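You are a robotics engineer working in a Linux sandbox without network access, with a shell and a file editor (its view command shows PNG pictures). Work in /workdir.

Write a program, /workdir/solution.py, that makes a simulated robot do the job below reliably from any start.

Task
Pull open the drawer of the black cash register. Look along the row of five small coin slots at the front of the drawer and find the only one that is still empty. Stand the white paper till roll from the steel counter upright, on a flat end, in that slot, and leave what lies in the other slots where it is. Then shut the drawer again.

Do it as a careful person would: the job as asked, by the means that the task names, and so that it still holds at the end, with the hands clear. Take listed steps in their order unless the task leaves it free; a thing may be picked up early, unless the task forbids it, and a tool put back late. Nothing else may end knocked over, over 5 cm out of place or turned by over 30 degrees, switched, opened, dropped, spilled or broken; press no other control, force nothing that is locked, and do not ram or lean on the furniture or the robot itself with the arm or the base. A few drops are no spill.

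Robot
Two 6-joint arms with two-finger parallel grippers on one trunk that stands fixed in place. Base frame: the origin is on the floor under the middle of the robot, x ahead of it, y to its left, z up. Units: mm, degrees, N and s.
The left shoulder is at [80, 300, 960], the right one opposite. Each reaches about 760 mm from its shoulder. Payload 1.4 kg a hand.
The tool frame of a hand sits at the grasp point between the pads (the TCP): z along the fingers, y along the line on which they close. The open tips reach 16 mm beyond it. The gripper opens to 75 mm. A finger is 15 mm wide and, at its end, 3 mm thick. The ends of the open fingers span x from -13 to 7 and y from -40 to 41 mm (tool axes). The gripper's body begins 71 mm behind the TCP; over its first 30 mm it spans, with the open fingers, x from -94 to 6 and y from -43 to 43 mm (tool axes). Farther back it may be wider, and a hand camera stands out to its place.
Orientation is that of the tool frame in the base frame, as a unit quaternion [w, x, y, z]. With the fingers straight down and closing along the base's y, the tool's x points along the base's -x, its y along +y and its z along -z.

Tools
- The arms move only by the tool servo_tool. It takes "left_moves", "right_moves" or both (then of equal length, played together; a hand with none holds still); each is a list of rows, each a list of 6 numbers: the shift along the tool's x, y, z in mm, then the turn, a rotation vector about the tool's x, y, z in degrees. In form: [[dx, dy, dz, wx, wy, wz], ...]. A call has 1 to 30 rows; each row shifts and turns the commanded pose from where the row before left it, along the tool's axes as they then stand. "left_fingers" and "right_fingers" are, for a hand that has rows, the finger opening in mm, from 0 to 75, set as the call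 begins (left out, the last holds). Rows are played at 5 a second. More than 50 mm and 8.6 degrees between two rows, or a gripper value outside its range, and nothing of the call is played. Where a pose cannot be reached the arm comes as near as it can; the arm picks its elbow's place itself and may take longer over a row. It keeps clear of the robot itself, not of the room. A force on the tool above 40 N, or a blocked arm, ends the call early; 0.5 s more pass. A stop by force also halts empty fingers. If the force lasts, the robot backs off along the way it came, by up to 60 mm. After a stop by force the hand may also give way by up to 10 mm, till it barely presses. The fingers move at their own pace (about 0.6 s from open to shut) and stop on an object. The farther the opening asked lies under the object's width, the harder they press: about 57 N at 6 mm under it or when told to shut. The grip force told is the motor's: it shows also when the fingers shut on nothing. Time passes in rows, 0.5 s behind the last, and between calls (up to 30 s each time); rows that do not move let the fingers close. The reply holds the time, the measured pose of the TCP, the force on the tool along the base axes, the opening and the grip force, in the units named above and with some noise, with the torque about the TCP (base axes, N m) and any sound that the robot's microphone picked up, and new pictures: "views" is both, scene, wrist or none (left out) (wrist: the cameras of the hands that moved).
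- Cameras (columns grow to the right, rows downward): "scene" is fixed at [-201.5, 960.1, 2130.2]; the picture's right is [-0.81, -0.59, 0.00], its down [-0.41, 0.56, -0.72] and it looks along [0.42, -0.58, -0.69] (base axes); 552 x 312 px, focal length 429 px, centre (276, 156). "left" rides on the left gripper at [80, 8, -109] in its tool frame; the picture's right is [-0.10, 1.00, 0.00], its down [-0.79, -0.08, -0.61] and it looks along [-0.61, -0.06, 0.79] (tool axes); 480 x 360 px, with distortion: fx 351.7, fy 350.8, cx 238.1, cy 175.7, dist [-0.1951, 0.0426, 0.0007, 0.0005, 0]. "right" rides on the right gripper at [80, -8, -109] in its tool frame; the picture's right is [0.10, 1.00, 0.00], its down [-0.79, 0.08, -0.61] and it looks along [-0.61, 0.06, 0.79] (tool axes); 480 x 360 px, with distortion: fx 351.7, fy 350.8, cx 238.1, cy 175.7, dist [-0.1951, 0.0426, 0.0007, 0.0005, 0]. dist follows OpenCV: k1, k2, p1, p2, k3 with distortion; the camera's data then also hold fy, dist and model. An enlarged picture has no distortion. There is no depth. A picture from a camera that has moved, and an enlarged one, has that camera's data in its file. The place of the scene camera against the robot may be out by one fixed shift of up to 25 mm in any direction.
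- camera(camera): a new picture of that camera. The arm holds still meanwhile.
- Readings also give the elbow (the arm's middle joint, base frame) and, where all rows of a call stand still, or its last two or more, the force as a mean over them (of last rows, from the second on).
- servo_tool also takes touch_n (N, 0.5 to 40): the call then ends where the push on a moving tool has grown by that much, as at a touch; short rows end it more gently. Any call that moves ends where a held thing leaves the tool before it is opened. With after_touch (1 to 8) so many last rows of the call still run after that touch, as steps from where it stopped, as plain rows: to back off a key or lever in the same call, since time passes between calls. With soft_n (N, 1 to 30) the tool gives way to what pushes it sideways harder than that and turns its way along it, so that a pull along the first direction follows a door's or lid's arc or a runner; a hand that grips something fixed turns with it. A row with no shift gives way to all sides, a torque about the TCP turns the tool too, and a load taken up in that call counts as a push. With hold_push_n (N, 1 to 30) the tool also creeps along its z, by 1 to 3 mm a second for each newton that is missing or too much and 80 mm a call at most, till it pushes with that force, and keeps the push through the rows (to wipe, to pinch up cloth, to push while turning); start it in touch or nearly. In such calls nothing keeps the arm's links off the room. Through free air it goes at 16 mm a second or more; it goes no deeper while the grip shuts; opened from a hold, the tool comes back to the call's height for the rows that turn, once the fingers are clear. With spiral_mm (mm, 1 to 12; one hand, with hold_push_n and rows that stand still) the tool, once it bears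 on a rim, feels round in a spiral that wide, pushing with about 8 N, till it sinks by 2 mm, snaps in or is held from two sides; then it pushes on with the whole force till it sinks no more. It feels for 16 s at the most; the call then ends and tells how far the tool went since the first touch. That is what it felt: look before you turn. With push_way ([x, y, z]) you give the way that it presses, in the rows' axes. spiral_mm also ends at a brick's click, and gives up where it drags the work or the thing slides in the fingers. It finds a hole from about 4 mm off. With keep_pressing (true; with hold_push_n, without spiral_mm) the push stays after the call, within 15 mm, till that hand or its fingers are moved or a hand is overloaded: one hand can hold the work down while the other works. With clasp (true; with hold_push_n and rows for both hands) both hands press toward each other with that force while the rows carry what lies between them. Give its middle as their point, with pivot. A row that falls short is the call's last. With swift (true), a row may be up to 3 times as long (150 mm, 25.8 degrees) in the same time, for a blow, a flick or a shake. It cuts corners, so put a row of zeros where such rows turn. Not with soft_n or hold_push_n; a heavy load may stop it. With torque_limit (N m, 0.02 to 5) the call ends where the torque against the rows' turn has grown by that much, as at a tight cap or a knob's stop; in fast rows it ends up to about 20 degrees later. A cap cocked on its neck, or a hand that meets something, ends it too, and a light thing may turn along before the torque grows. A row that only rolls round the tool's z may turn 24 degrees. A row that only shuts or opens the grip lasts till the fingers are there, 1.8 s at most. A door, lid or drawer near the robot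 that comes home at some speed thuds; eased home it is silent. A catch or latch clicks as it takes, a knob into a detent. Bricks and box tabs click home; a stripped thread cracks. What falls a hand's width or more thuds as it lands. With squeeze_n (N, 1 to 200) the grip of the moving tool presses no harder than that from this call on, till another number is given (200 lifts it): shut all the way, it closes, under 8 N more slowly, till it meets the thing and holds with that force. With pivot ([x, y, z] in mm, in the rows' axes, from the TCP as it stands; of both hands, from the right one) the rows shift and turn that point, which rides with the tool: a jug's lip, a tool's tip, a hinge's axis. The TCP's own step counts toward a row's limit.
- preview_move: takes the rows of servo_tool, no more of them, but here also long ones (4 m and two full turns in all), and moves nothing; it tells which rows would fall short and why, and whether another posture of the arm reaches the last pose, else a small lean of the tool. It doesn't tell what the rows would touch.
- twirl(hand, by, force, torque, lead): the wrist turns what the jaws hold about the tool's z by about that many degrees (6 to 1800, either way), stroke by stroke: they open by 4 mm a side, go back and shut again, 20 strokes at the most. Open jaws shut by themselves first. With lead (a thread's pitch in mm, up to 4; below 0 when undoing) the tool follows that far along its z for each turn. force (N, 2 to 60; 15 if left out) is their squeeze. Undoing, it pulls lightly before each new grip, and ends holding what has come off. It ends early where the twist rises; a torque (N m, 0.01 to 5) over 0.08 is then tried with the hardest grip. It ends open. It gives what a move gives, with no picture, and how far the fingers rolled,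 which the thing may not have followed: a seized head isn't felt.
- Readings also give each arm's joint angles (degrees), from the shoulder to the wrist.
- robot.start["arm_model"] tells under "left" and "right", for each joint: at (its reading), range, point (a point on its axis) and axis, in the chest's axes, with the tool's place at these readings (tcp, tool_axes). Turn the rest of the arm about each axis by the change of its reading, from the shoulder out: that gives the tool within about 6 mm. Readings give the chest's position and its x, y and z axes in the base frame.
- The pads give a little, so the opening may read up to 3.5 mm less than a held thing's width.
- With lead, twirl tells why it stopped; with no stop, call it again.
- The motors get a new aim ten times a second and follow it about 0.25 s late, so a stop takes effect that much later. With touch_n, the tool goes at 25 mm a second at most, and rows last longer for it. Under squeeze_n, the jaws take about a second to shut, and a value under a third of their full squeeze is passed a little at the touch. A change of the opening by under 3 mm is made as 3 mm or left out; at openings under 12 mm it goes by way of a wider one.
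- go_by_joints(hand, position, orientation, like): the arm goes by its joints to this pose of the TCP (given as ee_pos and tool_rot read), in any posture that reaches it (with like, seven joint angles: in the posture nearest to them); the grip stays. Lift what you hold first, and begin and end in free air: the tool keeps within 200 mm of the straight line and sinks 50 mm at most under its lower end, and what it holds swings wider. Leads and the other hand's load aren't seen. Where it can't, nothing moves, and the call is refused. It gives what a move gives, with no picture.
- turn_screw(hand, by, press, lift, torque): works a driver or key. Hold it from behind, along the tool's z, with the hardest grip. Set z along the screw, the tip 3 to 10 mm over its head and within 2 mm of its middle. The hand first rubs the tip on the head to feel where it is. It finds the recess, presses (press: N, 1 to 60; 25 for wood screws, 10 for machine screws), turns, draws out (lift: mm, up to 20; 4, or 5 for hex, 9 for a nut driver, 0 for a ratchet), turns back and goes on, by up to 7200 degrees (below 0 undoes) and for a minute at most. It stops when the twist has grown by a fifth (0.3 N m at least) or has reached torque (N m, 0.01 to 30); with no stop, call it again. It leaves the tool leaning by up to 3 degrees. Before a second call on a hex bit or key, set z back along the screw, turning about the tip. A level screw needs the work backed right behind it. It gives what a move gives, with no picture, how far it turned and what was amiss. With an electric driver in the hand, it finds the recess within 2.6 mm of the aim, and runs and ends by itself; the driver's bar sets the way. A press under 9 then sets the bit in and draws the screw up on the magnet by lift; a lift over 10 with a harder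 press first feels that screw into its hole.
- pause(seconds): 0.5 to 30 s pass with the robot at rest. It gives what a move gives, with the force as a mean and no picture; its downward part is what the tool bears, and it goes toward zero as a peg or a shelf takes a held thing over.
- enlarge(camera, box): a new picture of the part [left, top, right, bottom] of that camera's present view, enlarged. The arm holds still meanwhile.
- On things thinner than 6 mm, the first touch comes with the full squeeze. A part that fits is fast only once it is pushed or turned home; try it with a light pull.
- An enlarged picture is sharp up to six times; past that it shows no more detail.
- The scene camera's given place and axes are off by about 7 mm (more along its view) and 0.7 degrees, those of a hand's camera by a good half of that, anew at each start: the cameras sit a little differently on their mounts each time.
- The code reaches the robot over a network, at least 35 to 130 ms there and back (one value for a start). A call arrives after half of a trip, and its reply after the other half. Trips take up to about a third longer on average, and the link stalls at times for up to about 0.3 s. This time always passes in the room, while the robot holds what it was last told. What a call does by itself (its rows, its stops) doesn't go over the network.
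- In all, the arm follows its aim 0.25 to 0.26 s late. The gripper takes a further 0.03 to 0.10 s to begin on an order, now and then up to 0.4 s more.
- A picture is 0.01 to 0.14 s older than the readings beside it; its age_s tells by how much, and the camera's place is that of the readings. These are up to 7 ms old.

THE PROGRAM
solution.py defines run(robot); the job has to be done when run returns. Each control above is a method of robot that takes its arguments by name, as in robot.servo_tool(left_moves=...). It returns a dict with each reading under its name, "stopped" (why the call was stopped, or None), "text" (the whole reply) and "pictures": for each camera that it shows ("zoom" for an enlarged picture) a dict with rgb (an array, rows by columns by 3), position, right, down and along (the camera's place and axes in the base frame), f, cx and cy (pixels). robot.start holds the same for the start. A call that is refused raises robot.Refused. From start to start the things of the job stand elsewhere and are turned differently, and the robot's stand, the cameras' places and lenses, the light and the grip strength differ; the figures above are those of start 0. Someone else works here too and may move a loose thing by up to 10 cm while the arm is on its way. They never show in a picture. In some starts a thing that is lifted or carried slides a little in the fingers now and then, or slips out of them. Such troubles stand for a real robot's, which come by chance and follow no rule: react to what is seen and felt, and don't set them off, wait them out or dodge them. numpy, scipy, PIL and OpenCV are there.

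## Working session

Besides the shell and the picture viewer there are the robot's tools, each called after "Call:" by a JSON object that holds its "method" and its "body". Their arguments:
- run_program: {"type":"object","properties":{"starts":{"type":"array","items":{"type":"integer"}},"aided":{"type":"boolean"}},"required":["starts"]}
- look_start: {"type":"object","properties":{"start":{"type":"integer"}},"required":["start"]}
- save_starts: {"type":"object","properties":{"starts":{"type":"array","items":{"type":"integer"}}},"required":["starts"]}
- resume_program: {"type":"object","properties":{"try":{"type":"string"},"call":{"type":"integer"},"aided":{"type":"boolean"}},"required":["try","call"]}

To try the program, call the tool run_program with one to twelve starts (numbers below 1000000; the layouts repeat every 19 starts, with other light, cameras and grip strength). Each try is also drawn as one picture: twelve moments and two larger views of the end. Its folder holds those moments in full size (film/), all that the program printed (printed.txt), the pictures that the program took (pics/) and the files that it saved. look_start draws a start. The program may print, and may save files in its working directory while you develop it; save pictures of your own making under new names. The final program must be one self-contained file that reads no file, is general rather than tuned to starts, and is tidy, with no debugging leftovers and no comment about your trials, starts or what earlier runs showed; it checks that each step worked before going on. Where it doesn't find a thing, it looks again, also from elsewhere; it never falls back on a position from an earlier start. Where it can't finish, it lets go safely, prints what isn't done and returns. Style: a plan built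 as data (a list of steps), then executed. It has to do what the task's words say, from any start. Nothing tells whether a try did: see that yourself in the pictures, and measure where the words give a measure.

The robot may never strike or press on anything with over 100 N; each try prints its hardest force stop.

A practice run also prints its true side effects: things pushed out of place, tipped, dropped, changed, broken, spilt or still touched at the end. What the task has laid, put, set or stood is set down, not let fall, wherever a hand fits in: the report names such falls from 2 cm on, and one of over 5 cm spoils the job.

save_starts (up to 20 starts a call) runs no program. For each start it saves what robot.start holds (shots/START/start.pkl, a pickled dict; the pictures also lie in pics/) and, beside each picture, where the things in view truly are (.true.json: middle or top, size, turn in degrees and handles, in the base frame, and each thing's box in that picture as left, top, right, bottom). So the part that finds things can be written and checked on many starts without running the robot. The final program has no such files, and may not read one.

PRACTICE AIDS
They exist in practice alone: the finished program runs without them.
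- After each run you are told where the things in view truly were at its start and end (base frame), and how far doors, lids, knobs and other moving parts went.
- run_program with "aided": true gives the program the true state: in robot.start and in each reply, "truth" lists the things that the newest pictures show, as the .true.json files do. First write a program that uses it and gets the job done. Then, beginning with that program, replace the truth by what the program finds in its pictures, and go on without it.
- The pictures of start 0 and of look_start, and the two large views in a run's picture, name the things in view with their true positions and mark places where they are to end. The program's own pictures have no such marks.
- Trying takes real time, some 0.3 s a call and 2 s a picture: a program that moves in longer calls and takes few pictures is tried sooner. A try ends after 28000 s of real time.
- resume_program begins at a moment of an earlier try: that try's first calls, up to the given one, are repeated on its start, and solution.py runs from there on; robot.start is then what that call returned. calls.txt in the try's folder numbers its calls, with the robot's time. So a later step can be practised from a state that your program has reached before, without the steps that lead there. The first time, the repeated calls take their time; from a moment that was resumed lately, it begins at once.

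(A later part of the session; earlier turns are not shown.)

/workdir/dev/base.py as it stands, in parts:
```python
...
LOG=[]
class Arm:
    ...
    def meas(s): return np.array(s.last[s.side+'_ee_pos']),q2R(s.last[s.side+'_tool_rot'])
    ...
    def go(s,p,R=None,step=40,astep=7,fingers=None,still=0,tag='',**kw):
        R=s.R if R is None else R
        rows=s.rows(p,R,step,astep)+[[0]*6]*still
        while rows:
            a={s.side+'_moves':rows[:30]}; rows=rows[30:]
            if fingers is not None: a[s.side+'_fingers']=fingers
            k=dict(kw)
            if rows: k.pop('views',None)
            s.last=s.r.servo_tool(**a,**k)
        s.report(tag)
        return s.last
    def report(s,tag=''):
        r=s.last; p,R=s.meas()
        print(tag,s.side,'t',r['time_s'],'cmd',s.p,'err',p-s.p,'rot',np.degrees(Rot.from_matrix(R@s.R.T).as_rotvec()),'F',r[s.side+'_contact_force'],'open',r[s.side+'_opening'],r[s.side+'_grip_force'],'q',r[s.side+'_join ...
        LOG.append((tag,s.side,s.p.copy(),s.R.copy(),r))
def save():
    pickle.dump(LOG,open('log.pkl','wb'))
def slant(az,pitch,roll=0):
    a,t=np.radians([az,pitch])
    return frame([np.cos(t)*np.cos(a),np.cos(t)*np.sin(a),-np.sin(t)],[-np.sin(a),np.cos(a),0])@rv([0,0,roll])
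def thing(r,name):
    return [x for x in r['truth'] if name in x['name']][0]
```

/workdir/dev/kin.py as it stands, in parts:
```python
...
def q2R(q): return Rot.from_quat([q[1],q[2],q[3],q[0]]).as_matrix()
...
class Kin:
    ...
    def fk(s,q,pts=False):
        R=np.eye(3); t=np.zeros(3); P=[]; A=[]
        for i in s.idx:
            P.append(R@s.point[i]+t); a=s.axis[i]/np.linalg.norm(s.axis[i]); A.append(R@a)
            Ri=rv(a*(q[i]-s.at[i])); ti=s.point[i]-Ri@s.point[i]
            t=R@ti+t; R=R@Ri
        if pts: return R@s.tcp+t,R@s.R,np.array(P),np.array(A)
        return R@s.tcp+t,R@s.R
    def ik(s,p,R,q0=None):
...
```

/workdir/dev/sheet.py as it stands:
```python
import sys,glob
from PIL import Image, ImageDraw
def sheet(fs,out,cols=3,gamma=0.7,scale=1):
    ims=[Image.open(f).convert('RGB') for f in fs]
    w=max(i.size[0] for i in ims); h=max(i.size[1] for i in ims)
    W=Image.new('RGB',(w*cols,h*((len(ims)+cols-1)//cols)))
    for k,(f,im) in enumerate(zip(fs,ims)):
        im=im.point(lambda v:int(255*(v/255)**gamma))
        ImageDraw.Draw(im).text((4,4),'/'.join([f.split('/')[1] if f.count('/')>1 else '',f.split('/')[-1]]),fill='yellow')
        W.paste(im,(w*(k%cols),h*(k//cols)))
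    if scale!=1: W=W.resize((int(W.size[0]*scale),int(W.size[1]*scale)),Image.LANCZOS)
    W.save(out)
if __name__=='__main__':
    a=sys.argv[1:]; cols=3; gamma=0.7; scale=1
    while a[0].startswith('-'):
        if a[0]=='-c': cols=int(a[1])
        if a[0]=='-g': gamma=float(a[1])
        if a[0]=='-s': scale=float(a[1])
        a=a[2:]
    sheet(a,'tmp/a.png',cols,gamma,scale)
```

Call:
{"method": "run_program", "body": {"starts": [9], "aided": true}}

```text
start 9: the program ran to its end; ended at 19 s after 12 calls; force stops 0; side effects: register drawer is still touched; picture: runs/005_start9/film.png
truly, at the start (base frame, mm): cash register cash drawer middle [875.0, -100.0, 936.0], slid to 0.0 (shut 0.0, open 300.0); till roll middle [616.0, 215.0, 925.0], turned 44.0 degrees
truly, at the end (base frame, mm): cash register cash drawer middle [619.0, -100.0, 936.0], slid to 256.3 (shut 0.0, open 300.0); second cash register coin slot top [536.0, -38.0, 923.0], turned -90.0 degrees; beer token middle [519.0, -100.0, 926.0], turned 0.0 degrees; beer token middle [519.0, -162.0, 926.0], turned 0.0 degrees; beer token middle [519.0, 25.0, 926.0], turned 0.0 degrees; beer token middle [519.0, -225.0, 926.0], turned 0.0 degrees; cash register cash key middle [827.0, -219.0, 1054.0], slid to -0.0 (shut 0.0, open 2.0); cash register one key middle [850.0, -75.0, 1061.0], slid to -0.0 (shut 0.0, open 2.0); cash register five key middle [873.0, -99.0, 1068.0], slid to -0.0 (shut 0.0, open 2.0)
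truly, parts that move: cash register cash drawer slides from 0 (shut) to 300 (open) mm: 0 at the start, 0 to 256.3 on the way, 256.3 at the end; cash register cash key slides from 0 (shut) to 2 (open) mm: -0 at the start, -0 to -0 on the way, -0 at the end; cash register one key slides from 0 (shut) to 2 (open) mm: -0 at the start, -0 to -0 on the way, -0 at the end; cash register five key slides from 0 (shut) to 2 (open) mm: -0 at the start, -0 to -0 on the way, -0 at the end; cash register void key slides from 0 (shut) to 2 (open) mm: -0 at the start, -0 to -0 on the way, -0 at the end
.0, -100.0, 936.0], 'handles': [[679.0, -100.0, 956.0]], 'moves': 'slides', 'axis': [-1.0, 0.0, 0.0], 'now': 27.3, 'shut_open': [0.0, 300.0]}
pull right t 18.7 cmd [450.3 -98.7 957.4] err [5.  0.  0.7] rot [ 1.8 -3.7 -0.4] F [4.6, 0.0, 0.1] open 27.0 53.2 q [34.1, 11.5, 0.0, 149.7, -57.8, 123.4, 99.3] None
time_s: 18.7
left_ee_pos: [375.8, 302.0, 1027.0]
left_tool_rot: [0.127, 0.0, 0.992, 0.002]
left_contact_force: [0.2, -0.9, -1.2]
left_ft_torque: [0.01, -0.04, 0.0]
left_opening: 74.9
left_grip_force: 0.0
left_joint angles: [-0.2, 6.6, 0.0, 86.0, 72.8, 90.3, -0.2]
left_elbow: [110.0, 300.0, 1222.2]
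right_ee_pos: [455.3, -98.7, 958.1]
right_tool_rot: [0.441, 0.555, 0.538, 0.456]
right_contact_force: [4.6, 0.0, 0.1]
right_ft_torque: [0.03, -0.6, 0.32]
right_opening: 27.0
right_grip_force: 53.2
right_joint angles: [34.1, 11.5, 0.0, 149.7, -57.8, 123.4, 99.3]
right_elbow: [120.1, -259.0, 1219.0]
right joints allow a turn about the tool's z of: [10.0, -220.0]
chest position: [0.0, -0.1, 960.1]
chest axes: [[1.0, 0.0, 0.0], [0.0, 1.0, 0.0], [0.0, 0.0, 1.0]]
[{'name': 'cash register cash drawer', 'centre': [619.0, -100.0, 936.0], 'handles': [[450.0, -100.0, 956.0]], 'moves': 'slides', 'axis': [-1.0, 0.0, 0.0], 'now': 256.3, 'shut_open': [0.0, 300.0]}, {'name': 'second cash register coin slot', 'top': [536.0, -38.0, 923.0], 'size': [54.0, 80.0], 'yaw': -90.0}, {'name': 'beer token', 'centre': [519.0, -100.0, 926.0], 'size': [42.0, 42.0, 7.0], 'yaw': 0.0, 'tilt': 0, 'foot_top_z': [923.0, 930.0]}, {'name': 'beer token', 'centre': [519.0, -162.0, 926.0], 'size': [42.0, 42.0, 7.0], 'yaw': 0.0, 'tilt': 0, 'foot_top_z': [923.0, 930.0]}, {'name': 'beer token', 'centre': [519.0, 25.0, 926.0], 'size': [42.0, 42.0, 7.0], 'yaw': 0.0, 'tilt': 0, 'foot_top_z': [923.0, 930.0]}, {'name': 'beer token', 'centre': [519.0, -225.0, 926.0], 'size': [42.0, 42.0, 7.0], 'yaw': 0.0, 'tilt': 0, 'foot_top_z': [923.0, 930.0]}, {'name': 'cash register cash key', 'centre': [827.0, -219.0, 1054.0], 'handles': [[827.0, -219.0, 1055.0]], 'moves': 'slides', 'axis': [0.3, 0.0, -0.95], 'now': -0.0, 'shut_open': [0.0, 2.0]}, {'name': 'cash register one key', 'centre': [850.0, -75.0, 1061.0], 'handles': [[849.0, -75.0, 1063.0]], 'moves': 'slides', 'axis': [0.3, 0.0, -0.95], 'now': -0.0, 'shut_open': [0.0, 2.0]}, {'name': 'cash register five key', 'centre': [873.0, -99.0, 1068.0], 'handles': [[872.0, -99.0, 1070.0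]], 'moves': 'slides', 'axis': [0.3, 0.0, -0.95], 'now': -0.0, 'shut_open': [0.0, 2.0]}]
```

```bash
cd /workdir; grep -v '^\(left_\|right_\|chest\|time_s\|\[{\)' runs/005_start9/printed.txt | cut -c1-700; ls runs/005_start9/pics/*.png; python3 dev/sheet.py runs/005_start9/pics/00[7-9]_{right,scene}.png runs/005_start9/pics/010_zoom.png runs/005_start9/pics/012_{right,scene}.png
```

```text
up right t 1.4 cmd [ 380. -300. 1030.] err [ 1.3 -0.7 -4.2] rot [-0.   0.5  0.1] F [-1.6, 0.0, -3.9] open 74.9 0.1 q [-0.2, 7.8, 0.0, 85.0, 72.7, 89.9, -0.3] None
up left t 2.7 cmd [ 375.7  300.  1030. ] err [-0.4  1.8 -3.4] rot [0.2 0.6 0. ] F [-2.1, 0.5, -3.0] open 74.9 0.1 q [-0.2, 6.6, 0.0, 86.1, 72.8, 90.2, -0.2] None
every row is in reach
{'stopped': None, 'text': 'right hand would fall short: row 2 (row 2: joint 2 at its end (1 is at the shoulder); short by 21.0 mm and 0.0 degrees; no clear posture reaches the last pose from here; it does with the tool turned by [0.0, -30.0, 0.0] degrees about the base axes)', 'right hand would fall short': 'row 2 (row 2: joint 2 at its end (1 is at the shoulder); short by 21.0 mm and 0.0 degrees; no clear posture reaches the last pose from here; it does with the tool turned by [0.0, -30.0, 0.0] degrees about the base axes)', 'truth': [{'name': 'cash register cash drawer', 'centre': [875.0, -100.0, 936.0], 'handles': [[706.0, -100.0, 956.0]], 'moves': 'slides', 'axis': [-1.0, 0.0, 0.0], 'now
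pre right t 6.4 cmd [ 556. -100. 1000.] err [-3.7 -2.  -4.3] rot [-0.4  0.9  0.2] F [-5.1, -2.0, 1.0] open 56.2 0.1 q [24.8, 16.1, 0.0, 124.3, -32.9, 113.6, 96.7] None
pre right t 7.8 cmd [ 666. -100.  950.] err [-2.   0.4  6.1] rot [ 0.7 -0.7 -0.1] F [-9.4, -1.5, 1.3] open 56.2 0.0 q [19.4, 40.5, 0.0, 98.2, -33.6, 108.7, 95.7] None
touch right t 10.7 cmd [ 726. -100.  950.] err [-12.7   1.3   7.4] rot [ 0.7 -0.4 -0.2] F [-2.1, -0.3, 0.8] open 56.2 0.1 q [17.7, 49.3, 0.0, 81.3, -25.3, 107.2, 95.3] stopped in row 12 (right hand): the force on the tool changed by as much as was asked; the commanded pose now lies on the row's line, as far along as the tool got
right joints allow a turn about the tool's z of: [20.0, -210.0]
stopped in row 12 (right hand): the force on the tool changed by as much as was asked; the commanded pose now lies on the row's line, as far along as the tool got
back right t 11.5 cmd [710.3 -98.7 957.4] err [ 1.4 -0.1 -2.7] rot [ 0.6 -0.2 -0.2] F [4.0, 1.2, -0.7] open 56.2 0.0 q [17.8, 49.3, 0.0, 81.8, -25.6, 107.2, 95.3] None
grip right t 13.1 cmd [710.3 -98.7 957.4] err [2.1 0.8 2.2] rot [ 1.4 -1.4 -0.2] F [2.7, 1.0, 0.0] open 28.1 58.8 q [17.8, 49.2, 0.0, 82.0, -27.0, 107.2, 95.7] None
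pull right t 14.9 cmd [680.3 -98.7 957.4] err [4.5 0.9 2.1] rot [ 2.  -2.9 -0.3] F [6.9, 1.9, 0.2] open 27.4 54.9 q [18.8, 44.6, 0.0, 92.6, -34.4, 108.1, 96.1] None
right joints allow a turn about the tool's z of: [20.0, -210.0]
{'name': 'cash register cash drawer', 'centre': [848.0, -100.0, 936.0], 'handles': [[679.0, -100.0, 956.0]], 'moves': 'slides', 'axis': [-1.0, 0.0, 0.0], 'now': 27.3, 'shut_open': [0.0, 300.0]}
pull right t 18.7 cmd [450.3 -98.7 957.4] err [5.  0.  0.7] rot [ 1.8 -3.7 -0.4] F [4.6, 0.0, 0.1] open 27.0 53.2 q [34.1, 11.5, 0.0, 149.7, -57.8, 123.4, 99.3] None
right joints allow a turn about the tool's z of: [10.0, -220.0]
runs/005_start9/pics/000_left.png
runs/005_start9/pics/000_right.png
runs/005_start9/pics/000_scene.png
runs/005_start9/pics/005_right.png
runs/005_start9/pics/005_scene.png
runs/005_start9/pics/006_right.png
runs/005_start9/pics/006_scene.png
runs/005_start9/pics/007_right.png
runs/005_start9/pics/007_scene.png
runs/005_start9/pics/008_right.png
runs/005_start9/pics/008_scene.png
runs/005_start9/pics/009_right.png
runs/005_start9/pics/009_scene.png
runs/005_start9/pics/010_zoom.png
runs/005_start9/pics/011_right.png
runs/005_start9/pics/011_scene.png
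runs/005_start9/pics/012_right.png
runs/005_start9/pics/012_scene.png
```

View /workdir/tmp/a.png

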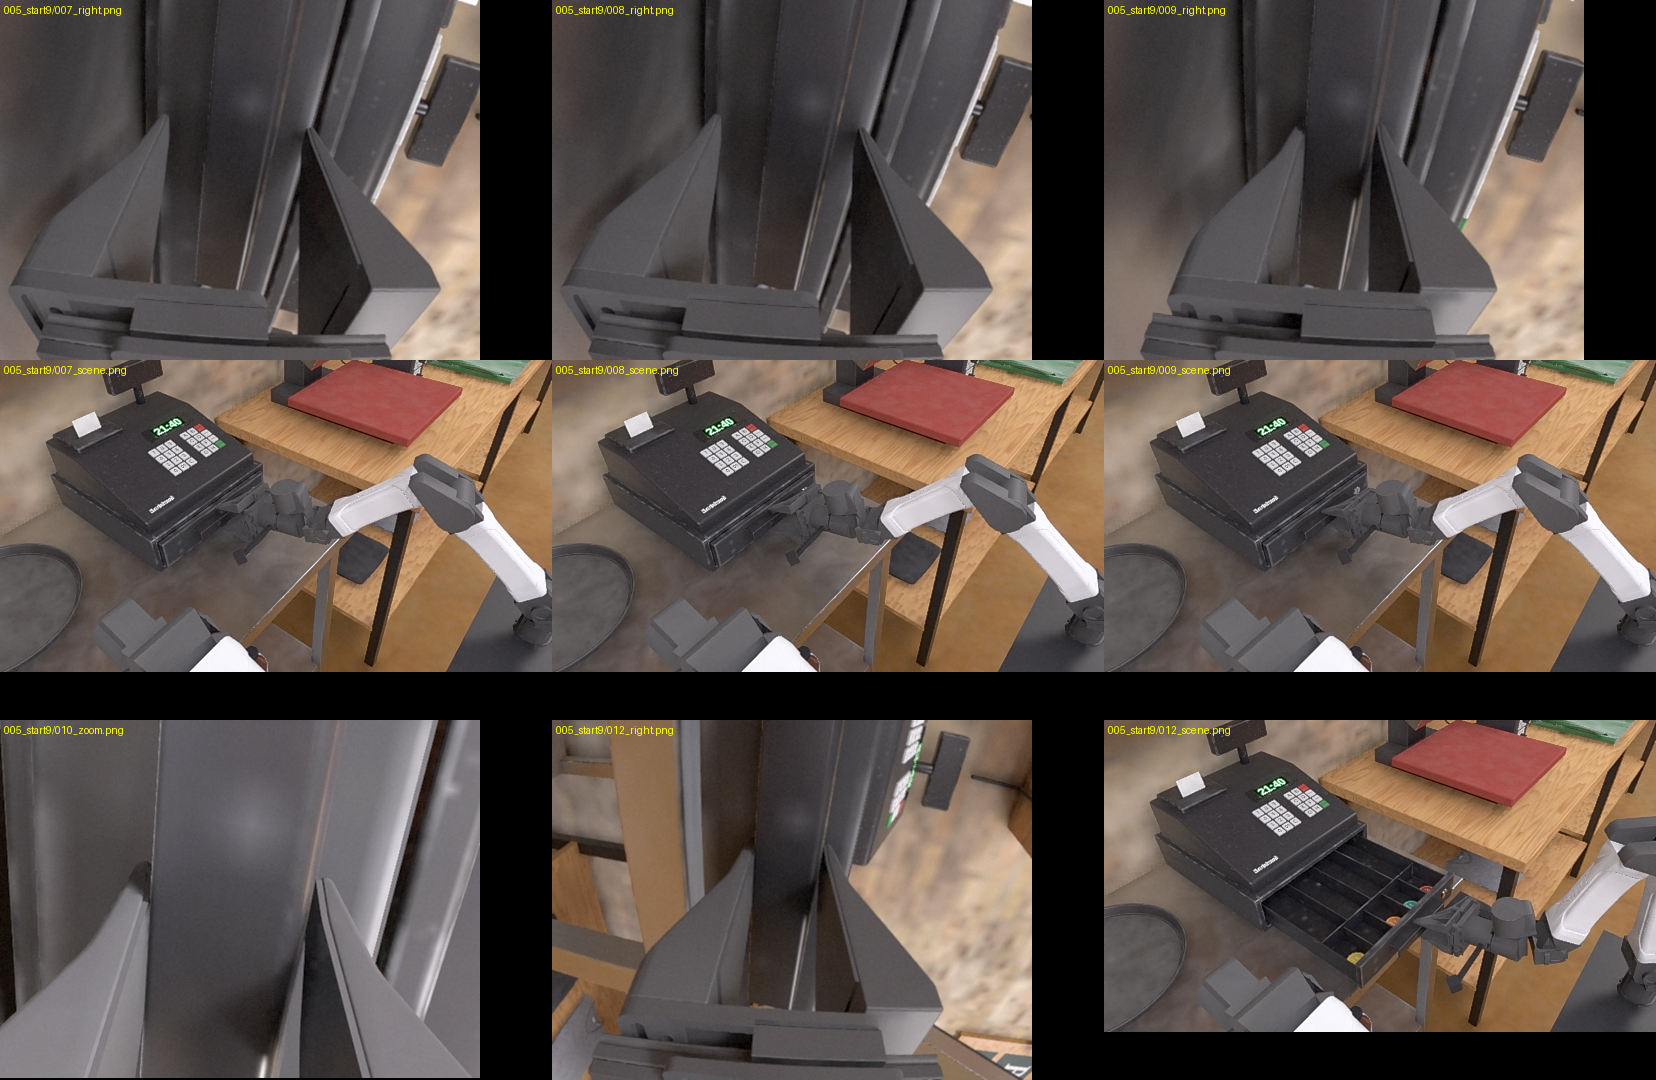

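```bash
cd /workdir; cat > dev/e3.py <<'EOF'
def run(robot):
    A=Arm(robot,'right'); L=Arm(robot,'left')
    robot.enlarge(camera='scene',box=[150,110,400,270])
    robot.enlarge(camera='scene',box=[200,170,330,260])
    A.go(A.p,fingers=56,still=3,tag='open')
    A.go(A.p-[45,0,0],tag='back')
    A.go([400,-170,1060],slant(15,35,60),tag='up')
    A.go([330,-260,1100],slant(8,70,0),tag='view',views='both',fingers=75)
    A.go([400,-200,1040],slant(16,75,0),tag='view',views='both')
    A.go([430,-100,1060],slant(28,68,0),tag='view',views='both')
    robot.enlarge(camera='right',box=[120,0,360,180])
    A.go([450,-200,1130],slant(15,45,80),tag='view',views='both')
    A.go([450,-280,1130],slant(10,55,-80),tag='view',views='both')
    L.go([400,100,1060],slant(-30,70,0),tag='view',views='both')
    L.go([480,30,1060],slant(-35,50,0),tag='view',views='both')
    L.go([536,-38,1030],slant(-35,45,0),tag='view',views='both')
    save()
EOF
cat dev/kin.py dev/base.py dev/e3.py > solution.py
```

```text
(no output)
```

Call:
{"method": "resume_program", "body": {"try": "runs/005_start9", "call": 12, "aided": true}}

```text
start 9: the program ran to its end; ended at 41 s after 14 calls; force stops 0; side effects: none; picture: runs/006_start9/film.png
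truly, at the start (base frame, mm): cash register cash drawer middle [875.0, -100.0, 936.0], slid to 0.0 (shut 0.0, open 300.0); till roll middle [616.0, 215.0, 925.0], turned 44.0 degrees
truly, at the end (base frame, mm): cash register cash drawer middle [619.0, -100.0, 936.0], slid to 256.4 (shut 0.0, open 300.0); till roll middle [616.0, 215.0, 925.0], turned 44.0 degrees; second cash register coin slot top [536.0, -38.0, 923.0], turned -90.0 degrees; beer token middle [519.0, -100.0, 926.0], turned 0.0 degrees; beer token middle [519.0, 25.0, 926.0], turned 0.0 degrees; beer token middle [519.0, -162.0, 926.0], turned 0.0 degrees; beer token middle [519.0, -225.0, 926.0], turned 0.0 degrees; cash register one key middle [850.0, -75.0, 1061.0], slid to -0.0 (shut 0.0, open 2.0); cash register cash key middle [827.0, -219.0, 1054.0], slid to -0.0 (shut 0.0, open 2.0); cash register five key middle [873.0, -99.0, 1068.0], slid to -0.0 (shut 0.0, open 2.0); cash register void key middle [896.0, -219.0, 1076.0], slid to -0.0 (shut 0.0, open 2.0)
truly, parts that move: cash register cash drawer slides from 0 (shut) to 300 (open) mm: 0 at the start, 0 to 256.4 on the way, 256.4 at the end; cash register cash key slides from 0 (shut) to 2 (open) mm: -0 at the start, -0 to -0 on the way, -0 at the end; cash register one key slides from 0 (shut) to 2 (open) mm: -0 at the start, -0 to -0 on the way, -0 at the end; cash register five key slides from 0 (shut) to 2 (open) mm: -0 at the start, -0 to -0 on the way, -0 at the end; cash register void key slides from 0 (shut) to 2 (open) mm: -0 at the start, -0 to -0 on the way, -0 at the end
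open right t 20.6 cmd [455.2 -98.7 958.1] err [-1.2  0.1 -4.1] rot [-0.6  0.7  0.1] F [3.4, 1.6, -2.3] open 55.8 0.1 q [34.2, 11.5, 0.0, 149.8, -56.8, 123.3, 99.3] None
back right t 21.5 cmd [410.2 -98.7 958.1] err [-2.2  0.1 -5.6] rot [-1.2  1.3  0.7] F [4.1, 2.5, -1.6] open 55.8 0.0 q [40.0, 4.2, 0.0, 158.0, -56.1, 128.3, 100.7] None
up right t 23.5 cmd [ 400. -170. 1060.] err [-2.4  1.2 -7.4] rot [-1.   1.6  0.3] F [-4.1, 0.1, -4.3] open 55.8 0.1 q [15.5, -20.2, 0.0, 122.4, 24.6, 90.5, 59.7] None
view right t 26.1 cmd [ 330. -260. 1100.] err [-0.2  1.9 -1.6] rot [-0.7  1.3  0.2] F [-1.3, 0.3, 0.0] open 74.9 0.0 q [9.2, -1.3, 0.0, 77.6, 85.1, 90.9, 0.9] None
view right t 27.3 cmd [ 400. -200. 1040.] err [-5.5 -0.3 -3.7] rot [-1.   1.8  0. ] F [-3.7, -2.1, -1.8] open 74.9 0.1 q [16.8, 16.5, 0.0, 71.8, 78.7, 90.7, 0.7] None
view right t 28.5 cmd [ 430. -100. 1060.] err [-2.7  1.7 -5. ] rot [-0.9  1.1  0.3] F [-8.3, -3.6, -5.6] open 74.9 0.1 q [28.9, 28.5, 0.0, 51.1, 79.9, 90.4, 0.5] None
view right t 31.9 cmd [ 450. -200. 1130.] err [ 1.3  4.8 -6.9] rot [-1.1  1.9  0.9] F [4.5, 0.3, 3.7] open 74.9 0.0 q [6.7, -1.5, 0.0, 86.5, 52.6, 84.2, 72.7] None
view right t 37.1 cmd [ 450. -280. 1130.] err [ 1.5  4.2 -6.7] rot [-0.6  1.9  0.3] F [-1.2, -0.9, -2.5] open 74.9 0.1 q [9.9, 3.5, 0.0, 75.6, 67.9, 90.0, -80.4] None
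view left t 38.9 cmd [ 400.  100. 1060.] err [-2.1  0.   0.9] rot [-0.5 -0.3  0.2] F [-7.6, 4.7, -6.1] open 74.9 0.1 q [30.5, 21.5, 0.0, 60.0, 78.1, 90.0, 0.8] None
view left t 40.1 cmd [ 480.   30. 1060.] err [-0.6  2.7  8.2] rot [-0.4 -0.7  0.8] F [0.3, 0.4, 3.4] open 74.9 0.1 q [32.3, 25.8, 0.0, 59.2, 54.2, 88.8, -1.5] None
view left t 41.2 cmd [ 536.  -38. 1030.] err [-2.5  1.7  5.1] rot [-0.1 -0.  -0.3] F [-11.4, 8.8, -6.2] open 74.9 0.1 q [35.4, 44.6, 0.0, 38.7, 51.6, 90.0, 0.0] None
```

```bash
cd /workdir; ls runs/006_start9/pics/*.png; python3 dev/sheet.py $(ls runs/006_start9/pics/*.png | grep -v '000_' | grep -v scene) $(ls runs/006_start9/pics/*scene.png | tail -1)
```

```text
runs/006_start9/pics/015_right.png
runs/006_start9/pics/015_scene.png
runs/006_start9/pics/016_zoom.png
runs/006_start9/pics/017_zoom.png
runs/006_start9/pics/021_right.png
runs/006_start9/pics/021_scene.png
runs/006_start9/pics/022_right.png
runs/006_start9/pics/022_scene.png
runs/006_start9/pics/023_right.png
runs/006_start9/pics/023_scene.png
runs/006_start9/pics/024_zoom.png
runs/006_start9/pics/025_right.png
runs/006_start9/pics/025_scene.png
runs/006_start9/pics/026_right.png
runs/006_start9/pics/026_scene.png
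runs/006_start9/pics/027_left.png
runs/006_start9/pics/027_scene.png
runs/006_start9/pics/028_left.png
runs/006_start9/pics/028_scene.png
runs/006_start9/pics/029_left.png
runs/006_start9/pics/029_scene.png
```

View /workdir/tmp/a.png

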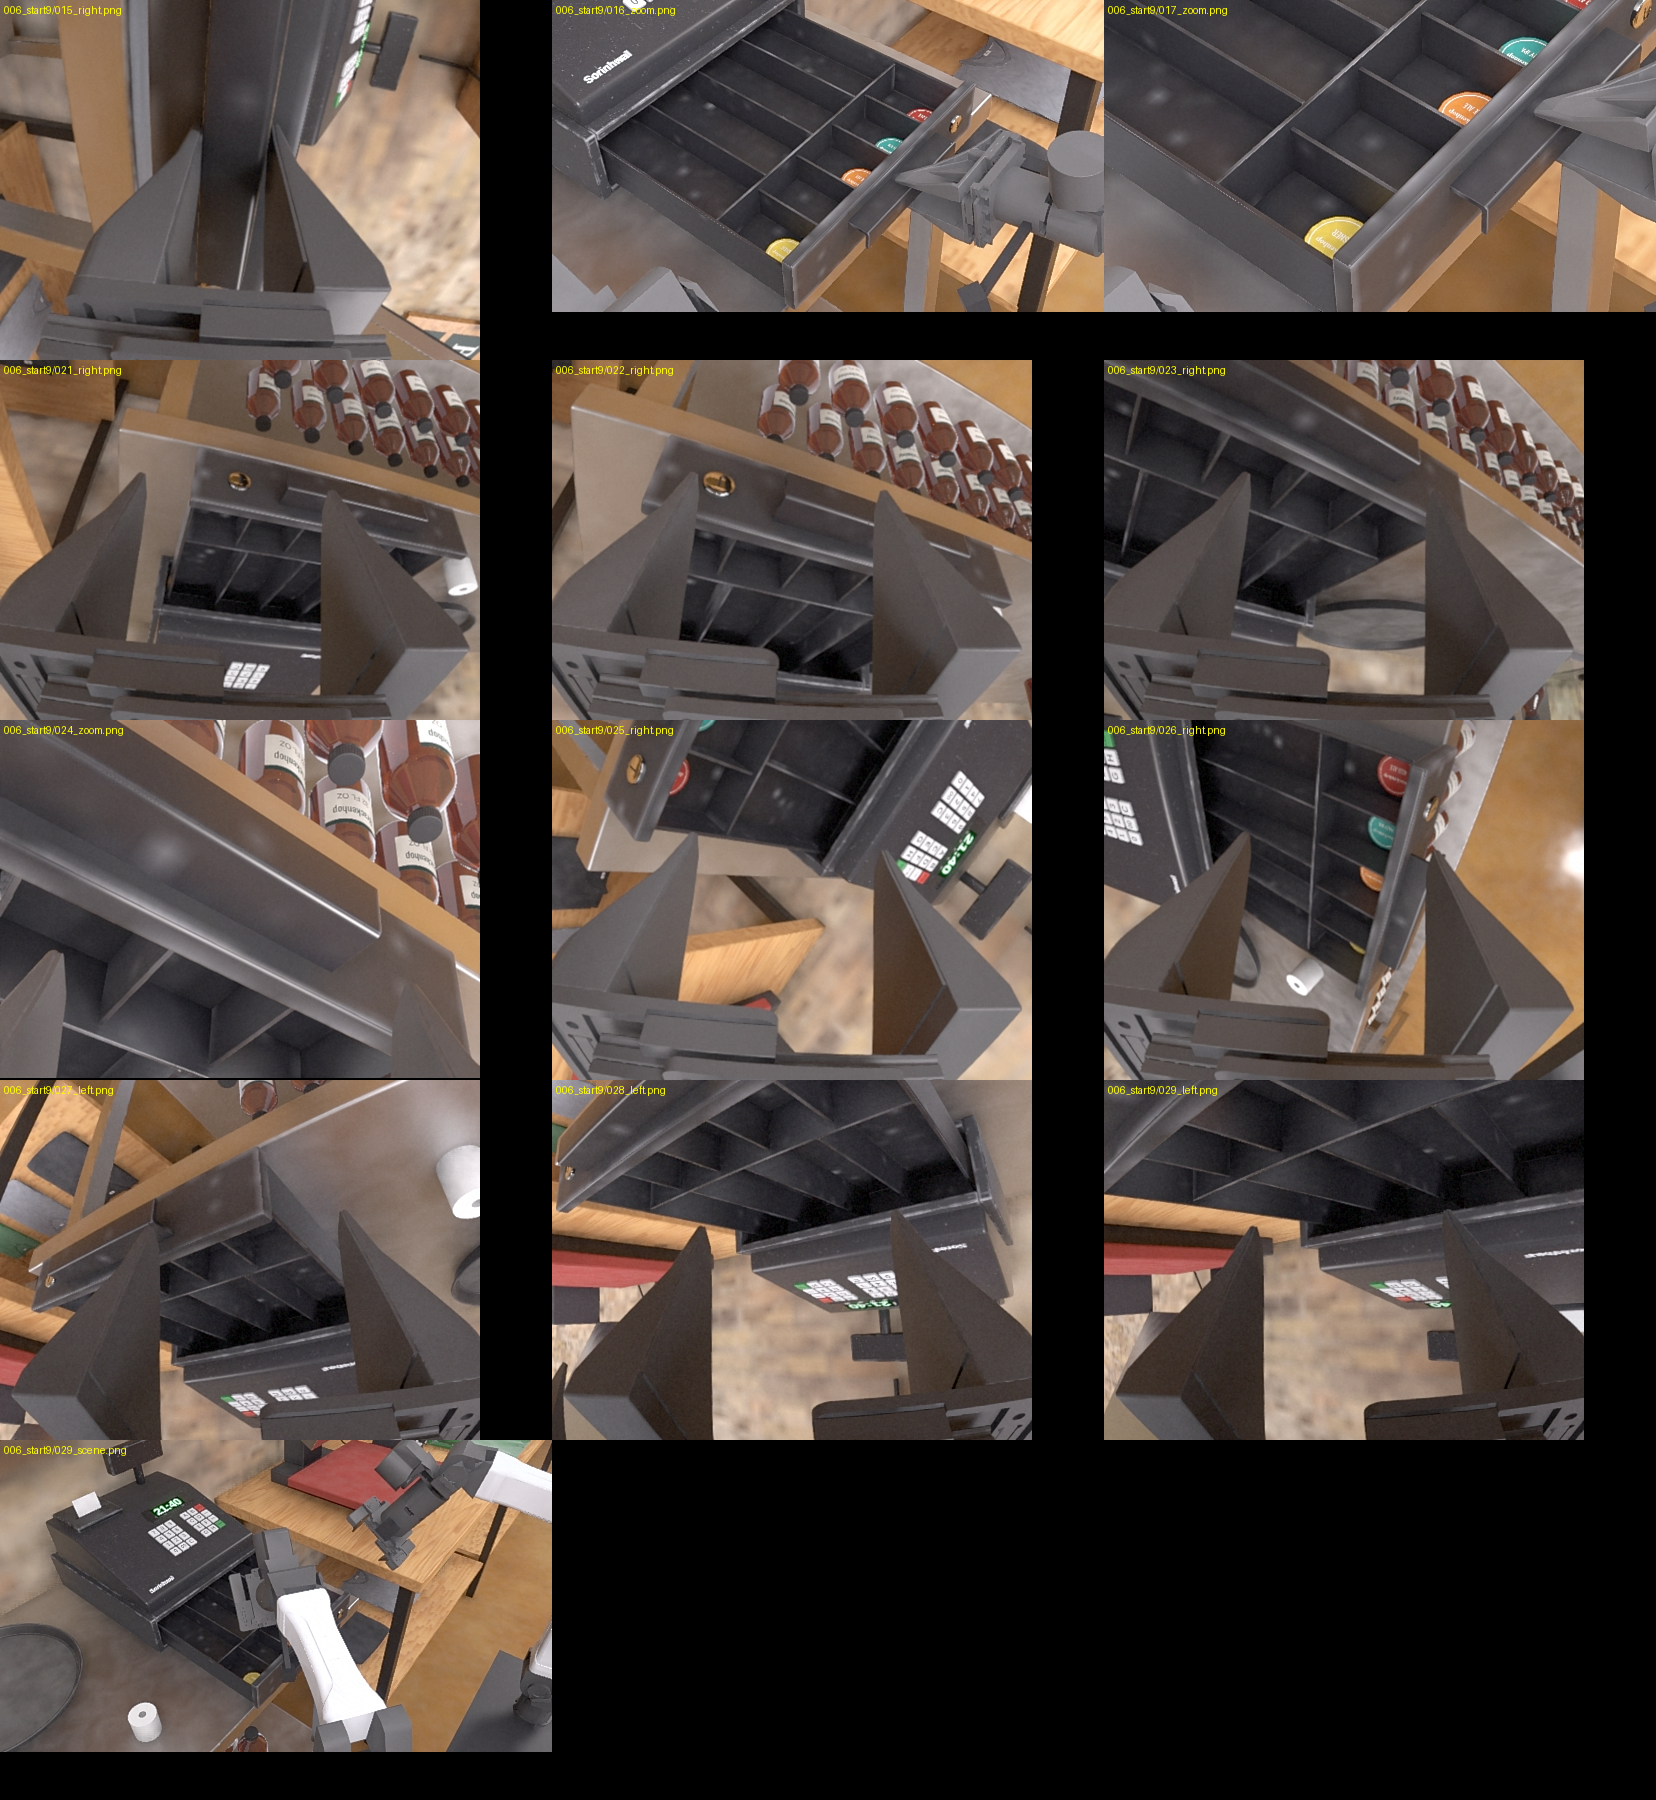

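```bash
cd /workdir; cat > dev/t3.py <<'EOF'
import sys; sys.path.insert(0,'dev')
exec(open('dev/kin.py').read()); exec(open('dev/base.py').read())
import cv2
from scipy.optimize import differential_evolution
st=pickle.load(open('shots/0/start.pkl','rb'))
K=Kin(st,'right')
c=st['pictures']['right']; R0=q2R(st['right_tool_rot']); p0=np.array(st['right_ee_pos'])
Cp=R0.T@(c['position']-p0); CR=R0.T@np.c_[c['right'],c['down'],c['along']]
print(Cp,CR)
mask=np.zeros((360,480),np.uint8)
cv2.fillPoly(mask,[np.array([(0,0),(479,0),(479,260),(400,175),(335,115),(315,135),(315,290),(135,275),(160,115),(140,100),(40,200),(0,240)])],1)
dist=cv2.distanceTransform(np.pad(mask,1),cv2.DIST_L2,3)[1:-1,1:-1]
def proj(P,p,R):
    X=(P-(p+R@Cp))@(R@CR); x=X[:,:2]/np.maximum(X[:,2:],1); r2=(x**2).sum(1,keepdims=True)
    x=x*(1-.1951*r2+.0426*r2**2); return x*351+[238,176]
for hx,hy in [(706,-100),(656,-150),(756,-50)]:
    sx=hx+86-280
    ys=hy+62.4*np.arange(-2,3)
    T=np.array([[sx-17,y,930] for y in ys]); T2=np.array([[sx+43,y,955] for y in ys])
    def cost(x,show=False):
        q=np.zeros(7); q[K.idx]=x
        p,R,P,A=K.fk(q,True); cam=p+R@Cp
        uv=proj(np.r_[T,T2],p,R); u=np.clip(uv,0,[479,359]).astype(int)
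        m=dist[u[:,1],u[:,0]]-np.abs(uv-u).sum(1)
        d=cam-T
        hid=np.abs(d[:,1])/np.maximum(d[:,2],1)*25; hidx=np.maximum(-d[:,0],0)/np.maximum(d[:,2],1)*43
        c=np.maximum(25-m,0).sum()*0.5+hid.max()+hidx.max()+max(0,1080-p[2])+max(0,p[0]-(hx-60))+0.02*cam[2]
        if show: print(q,p,R[:,2],R[:,0],'cam',cam,m,hid,hidx)
        return c
    lo,hi=K.range[K.idx].T
    b=list(zip(lo+8,hi-8)); b[0]=(-20,70)
    for s in range(2):
        r=differential_evolution(cost,b,seed=s,maxiter=120,popsize=12,polish=False); print(hx,hy,r.fun); cost(r.x,True)
EOF
time python3 dev/t3.py
```

```text
[  79.9   -6.5 -108.6] [[ 0.1 -0.8 -0.6]
 [ 1.   0.1  0.1]
 [ 0.  -0.6  0.8]]
706 -100 45.2237737604882
[ 10.5  16.6   0.   54.4  79.6  62.4 109.4] [ 451.5 -111.5 1180.7] [ 0.3  0.5 -0.8] [-0.1  0.8  0.5] cam [ 401.7 -102.  1305.8] [25.3 39.2 27.3 36.4 27.9 30.7 64.7 67.7 78.9 26.1] [8.2 4.  0.1 4.3 8.4] [10.7 10.7 10.7 10.7 10.7]
706 -100 44.859841213801154
[ 10.7  17.1   0.   53.8  79.8  62.8 109.7] [ 453.5 -110.6 1178.9] [ 0.3  0.5 -0.8] [-0.1  0.8  0.5] cam [ 404.4 -100.4 1304.2] [25.1 39.4 27.9 36.  27.6 30.3 64.6 67.  77.8 25.6] [8.3 4.1 0.  4.2 8.4] [10.4 10.4 10.4 10.4 10.4]
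656 -150 47.12982118974864
[  39.4   17.7    0.    57.    78.9  115.8 -107.3] [ 457.6 -116.3 1155.9] [ 0.6 -0.1 -0.8] [ 0.6 -0.6  0.5] cam [ 446.1 -151.2 1285.7] [36.  29.6 -0.1 37.9 70.9 27.6 59.7 38.8 72.9 35.9] [8.7 4.3 0.1 4.5 8.9] [0. 0. 0. 0. 0.]
656 -150 47.24412006916896
[  39.1   17.     0.    60.    76.5  115.2 -108.4] [ 460.1 -115.2 1147.1] [ 0.6 -0.1 -0.8] [ 0.6 -0.6  0.5] cam [ 449.8 -149.9 1277.1] [31.3 30.8 -0.4 38.5 69.2 26.9 58.1 38.2 73.6 32.1] [9.  4.5 0.  4.5 9. ] [0. 0. 0. 0. 0.]
756 -50 50.151487920225804
[  53.    26.6    0.    41.1   79.2  127.5 -109.8] [ 439.9  -18.5 1200.5] [ 0.7 -0.  -0.7] [ 0.6 -0.5  0.7] cam [ 407.4  -48.1 1328.1] [69.6 24.2 25.2 62.8 47.5 24.3 39.8 58.1 75.6 30.5] [8.  4.  0.1 3.8 7.7] [14.9 14.9 14.9 14.9 14.9]
756 -50 48.44541688361528
[ 15.   29.4   0.   38.2  79.9  63.3 109.7] [ 490.2  -68.8 1174.1] [ 0.3  0.6 -0.8] [-0.2  0.8  0.5] cam [ 433.6  -62.9 1296.5] [25.2 36.2 29.3 41.5 24.9 29.2 67.5 66.5 79.  27.1] [7.6 3.4 0.9 5.1 9.4] [13.1 13.1 13.1 13.1 13.1]
real	0m8.557s
user	0m8.335s
sys	0m0.139s
```

```bash
cd /workdir; cat >> dev/base.py <<'EOF'
def go_q(A,q,fingers=None,tag='',**kw):
    K=A.K; q0,_=K.ik(A.p,A.R,A.last[A.side+'_joint angles']); q=np.array(q,float)
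    n=1
    while True:
        W=[K.fk(q0+(q-q0)*i/n) for i in range(n+1)]
        if all(np.linalg.norm(a[0]-b[0])<42 and Rot.from_matrix(a[1].T@b[1]).magnitude()<np.radians(7.5) for a,b in zip(W,W[1:])): break
        n+=1
    rows=[]
    for p,R in W[1:]: rows+=A.rows(p,R,49,8.5)
    while rows:
        a={A.side+'_moves':rows[:30]}; rows=rows[30:]
        if fingers is not None: a[A.side+'_fingers']=fingers
        k=dict(kw)
        if rows: k.pop('views',None)
        A.last=A.r.servo_tool(**a,**k)
    A.report(tag); return A.last
def project(c,P):
    X=(np.atleast_2d(P)-c['position'])@np.c_[c['right'],c['down'],c['along']]; x=X[:,:2]/X[:,2:]
    if 'dist' in c:
        r2=(x**2).sum(1,keepdims=True); x=x*(1+c['dist'][0]*r2+c['dist'][1]*r2**2)
    return x*c['f']+[c['cx'],c['cy']]
def zoom(robot,name,c,P,m=8,tag=''):
    uv=project(c,P); h,w=c['rgb'].shape[:2]
    lo=np.clip(uv.min(0)-m,0,[w-20,h-20]); hi=np.clip(uv.max(0)+m,lo+20,[w,h])
    r=robot.enlarge(camera=name,box=[int(v) for v in np.r_[lo,hi]])
    LOG.append((tag,name,None,None,r)); return r
EOF
cat > dev/e4.py <<'EOF'
def run(robot):
    h=np.array(thing(robot.start,'drawer')['handles'][0])
    A=Arm(robot,'right'); L=Arm(robot,'left'); A.K=Kin(robot.start,'right'); L.K=Kin(robot.start,'left')
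    pad=h+np.array([[105,70,95],[105,-135,95],[205,70,125],[205,-135,125]])
    zoom(robot,'scene',robot.start['pictures']['scene'],h+np.array([[0,170,-50],[0,-170,-50],[205,70,125],[205,-135,125]]),tag='scene_closed')
    A.go([380,-300,1030],slant(0,75),tag='up')
    L.go([min(L.p[0],370),300,1030],slant(0,70),tag='up')
    r=L.go([380,300,1120],slant(-5,65),tag='rollview',views='wrist')
    r=go_q(A,[10.5,16.6,0,54.4,72,62.4,109.4],tag='top_closed',views='wrist')
    r=go_q(A,[15,5,0,75,55,75,105],tag='top_closed2',views='wrist')
    zoom(robot,'right',r['pictures']['right'],pad,15,tag='pad')
    q,e=A.K.ik(np.array([h[0]-120,h[1],1010]),slant(0,15,90),[20,30,0,100,-20,110,95])
    go_q(A,q,tag='pre',fingers=56)
    r=A.go([h[0]-30,h[1],950],slant(0,15,90),tag='pre',views='wrist')
    r=A.go([h[0]+25,h[1],950],slant(0,15,90),tag='touch',touch_n=8,step=5)
    A.p[0]=A.meas()[0][0]
    r=A.go(A.p-[2,0,0],tag='back')
    r=A.go(A.p,tag='grip',fingers=0,still=3)
    r=A.go(A.p-[250 if h[0]<680 else 280,0,0],tag='pull',step=15,soft_n=5,views='wrist')
    d=thing(r,'drawer'); print(d); H=np.array(d['handles'][0])
    A.p,_=A.meas()
    A.go(A.p,fingers=56,still=3,tag='open')
    A.go(A.p-[35,0,0],tag='back')
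    A.go(A.p+[0,0,100],slant(10,25,90),tag='up')
    p,R=A.K.fk([10.5,16.6,0,54.4,79.6,62.4,109.4])
    q,e=A.K.ik(p+[(H[0]-426)*0.5,h[1]+100,0],R,[10.5,16.6,0,54.4,79.6,62.4,109.4])
    r=go_q(A,q,tag='top',views='both',fingers=75)
    row=H+np.array([[10,165,20],[10,-165,20],[140,165,0],[140,-165,0]])
    zoom(robot,'right',r['pictures']['right'],row,10,tag='row')
    zoom(robot,'scene',r['pictures']['scene'],row,10,tag='scene_open')
    save()
EOF
cat dev/kin.py dev/base.py dev/e4.py > solution.py
```

```text
(no output)
```

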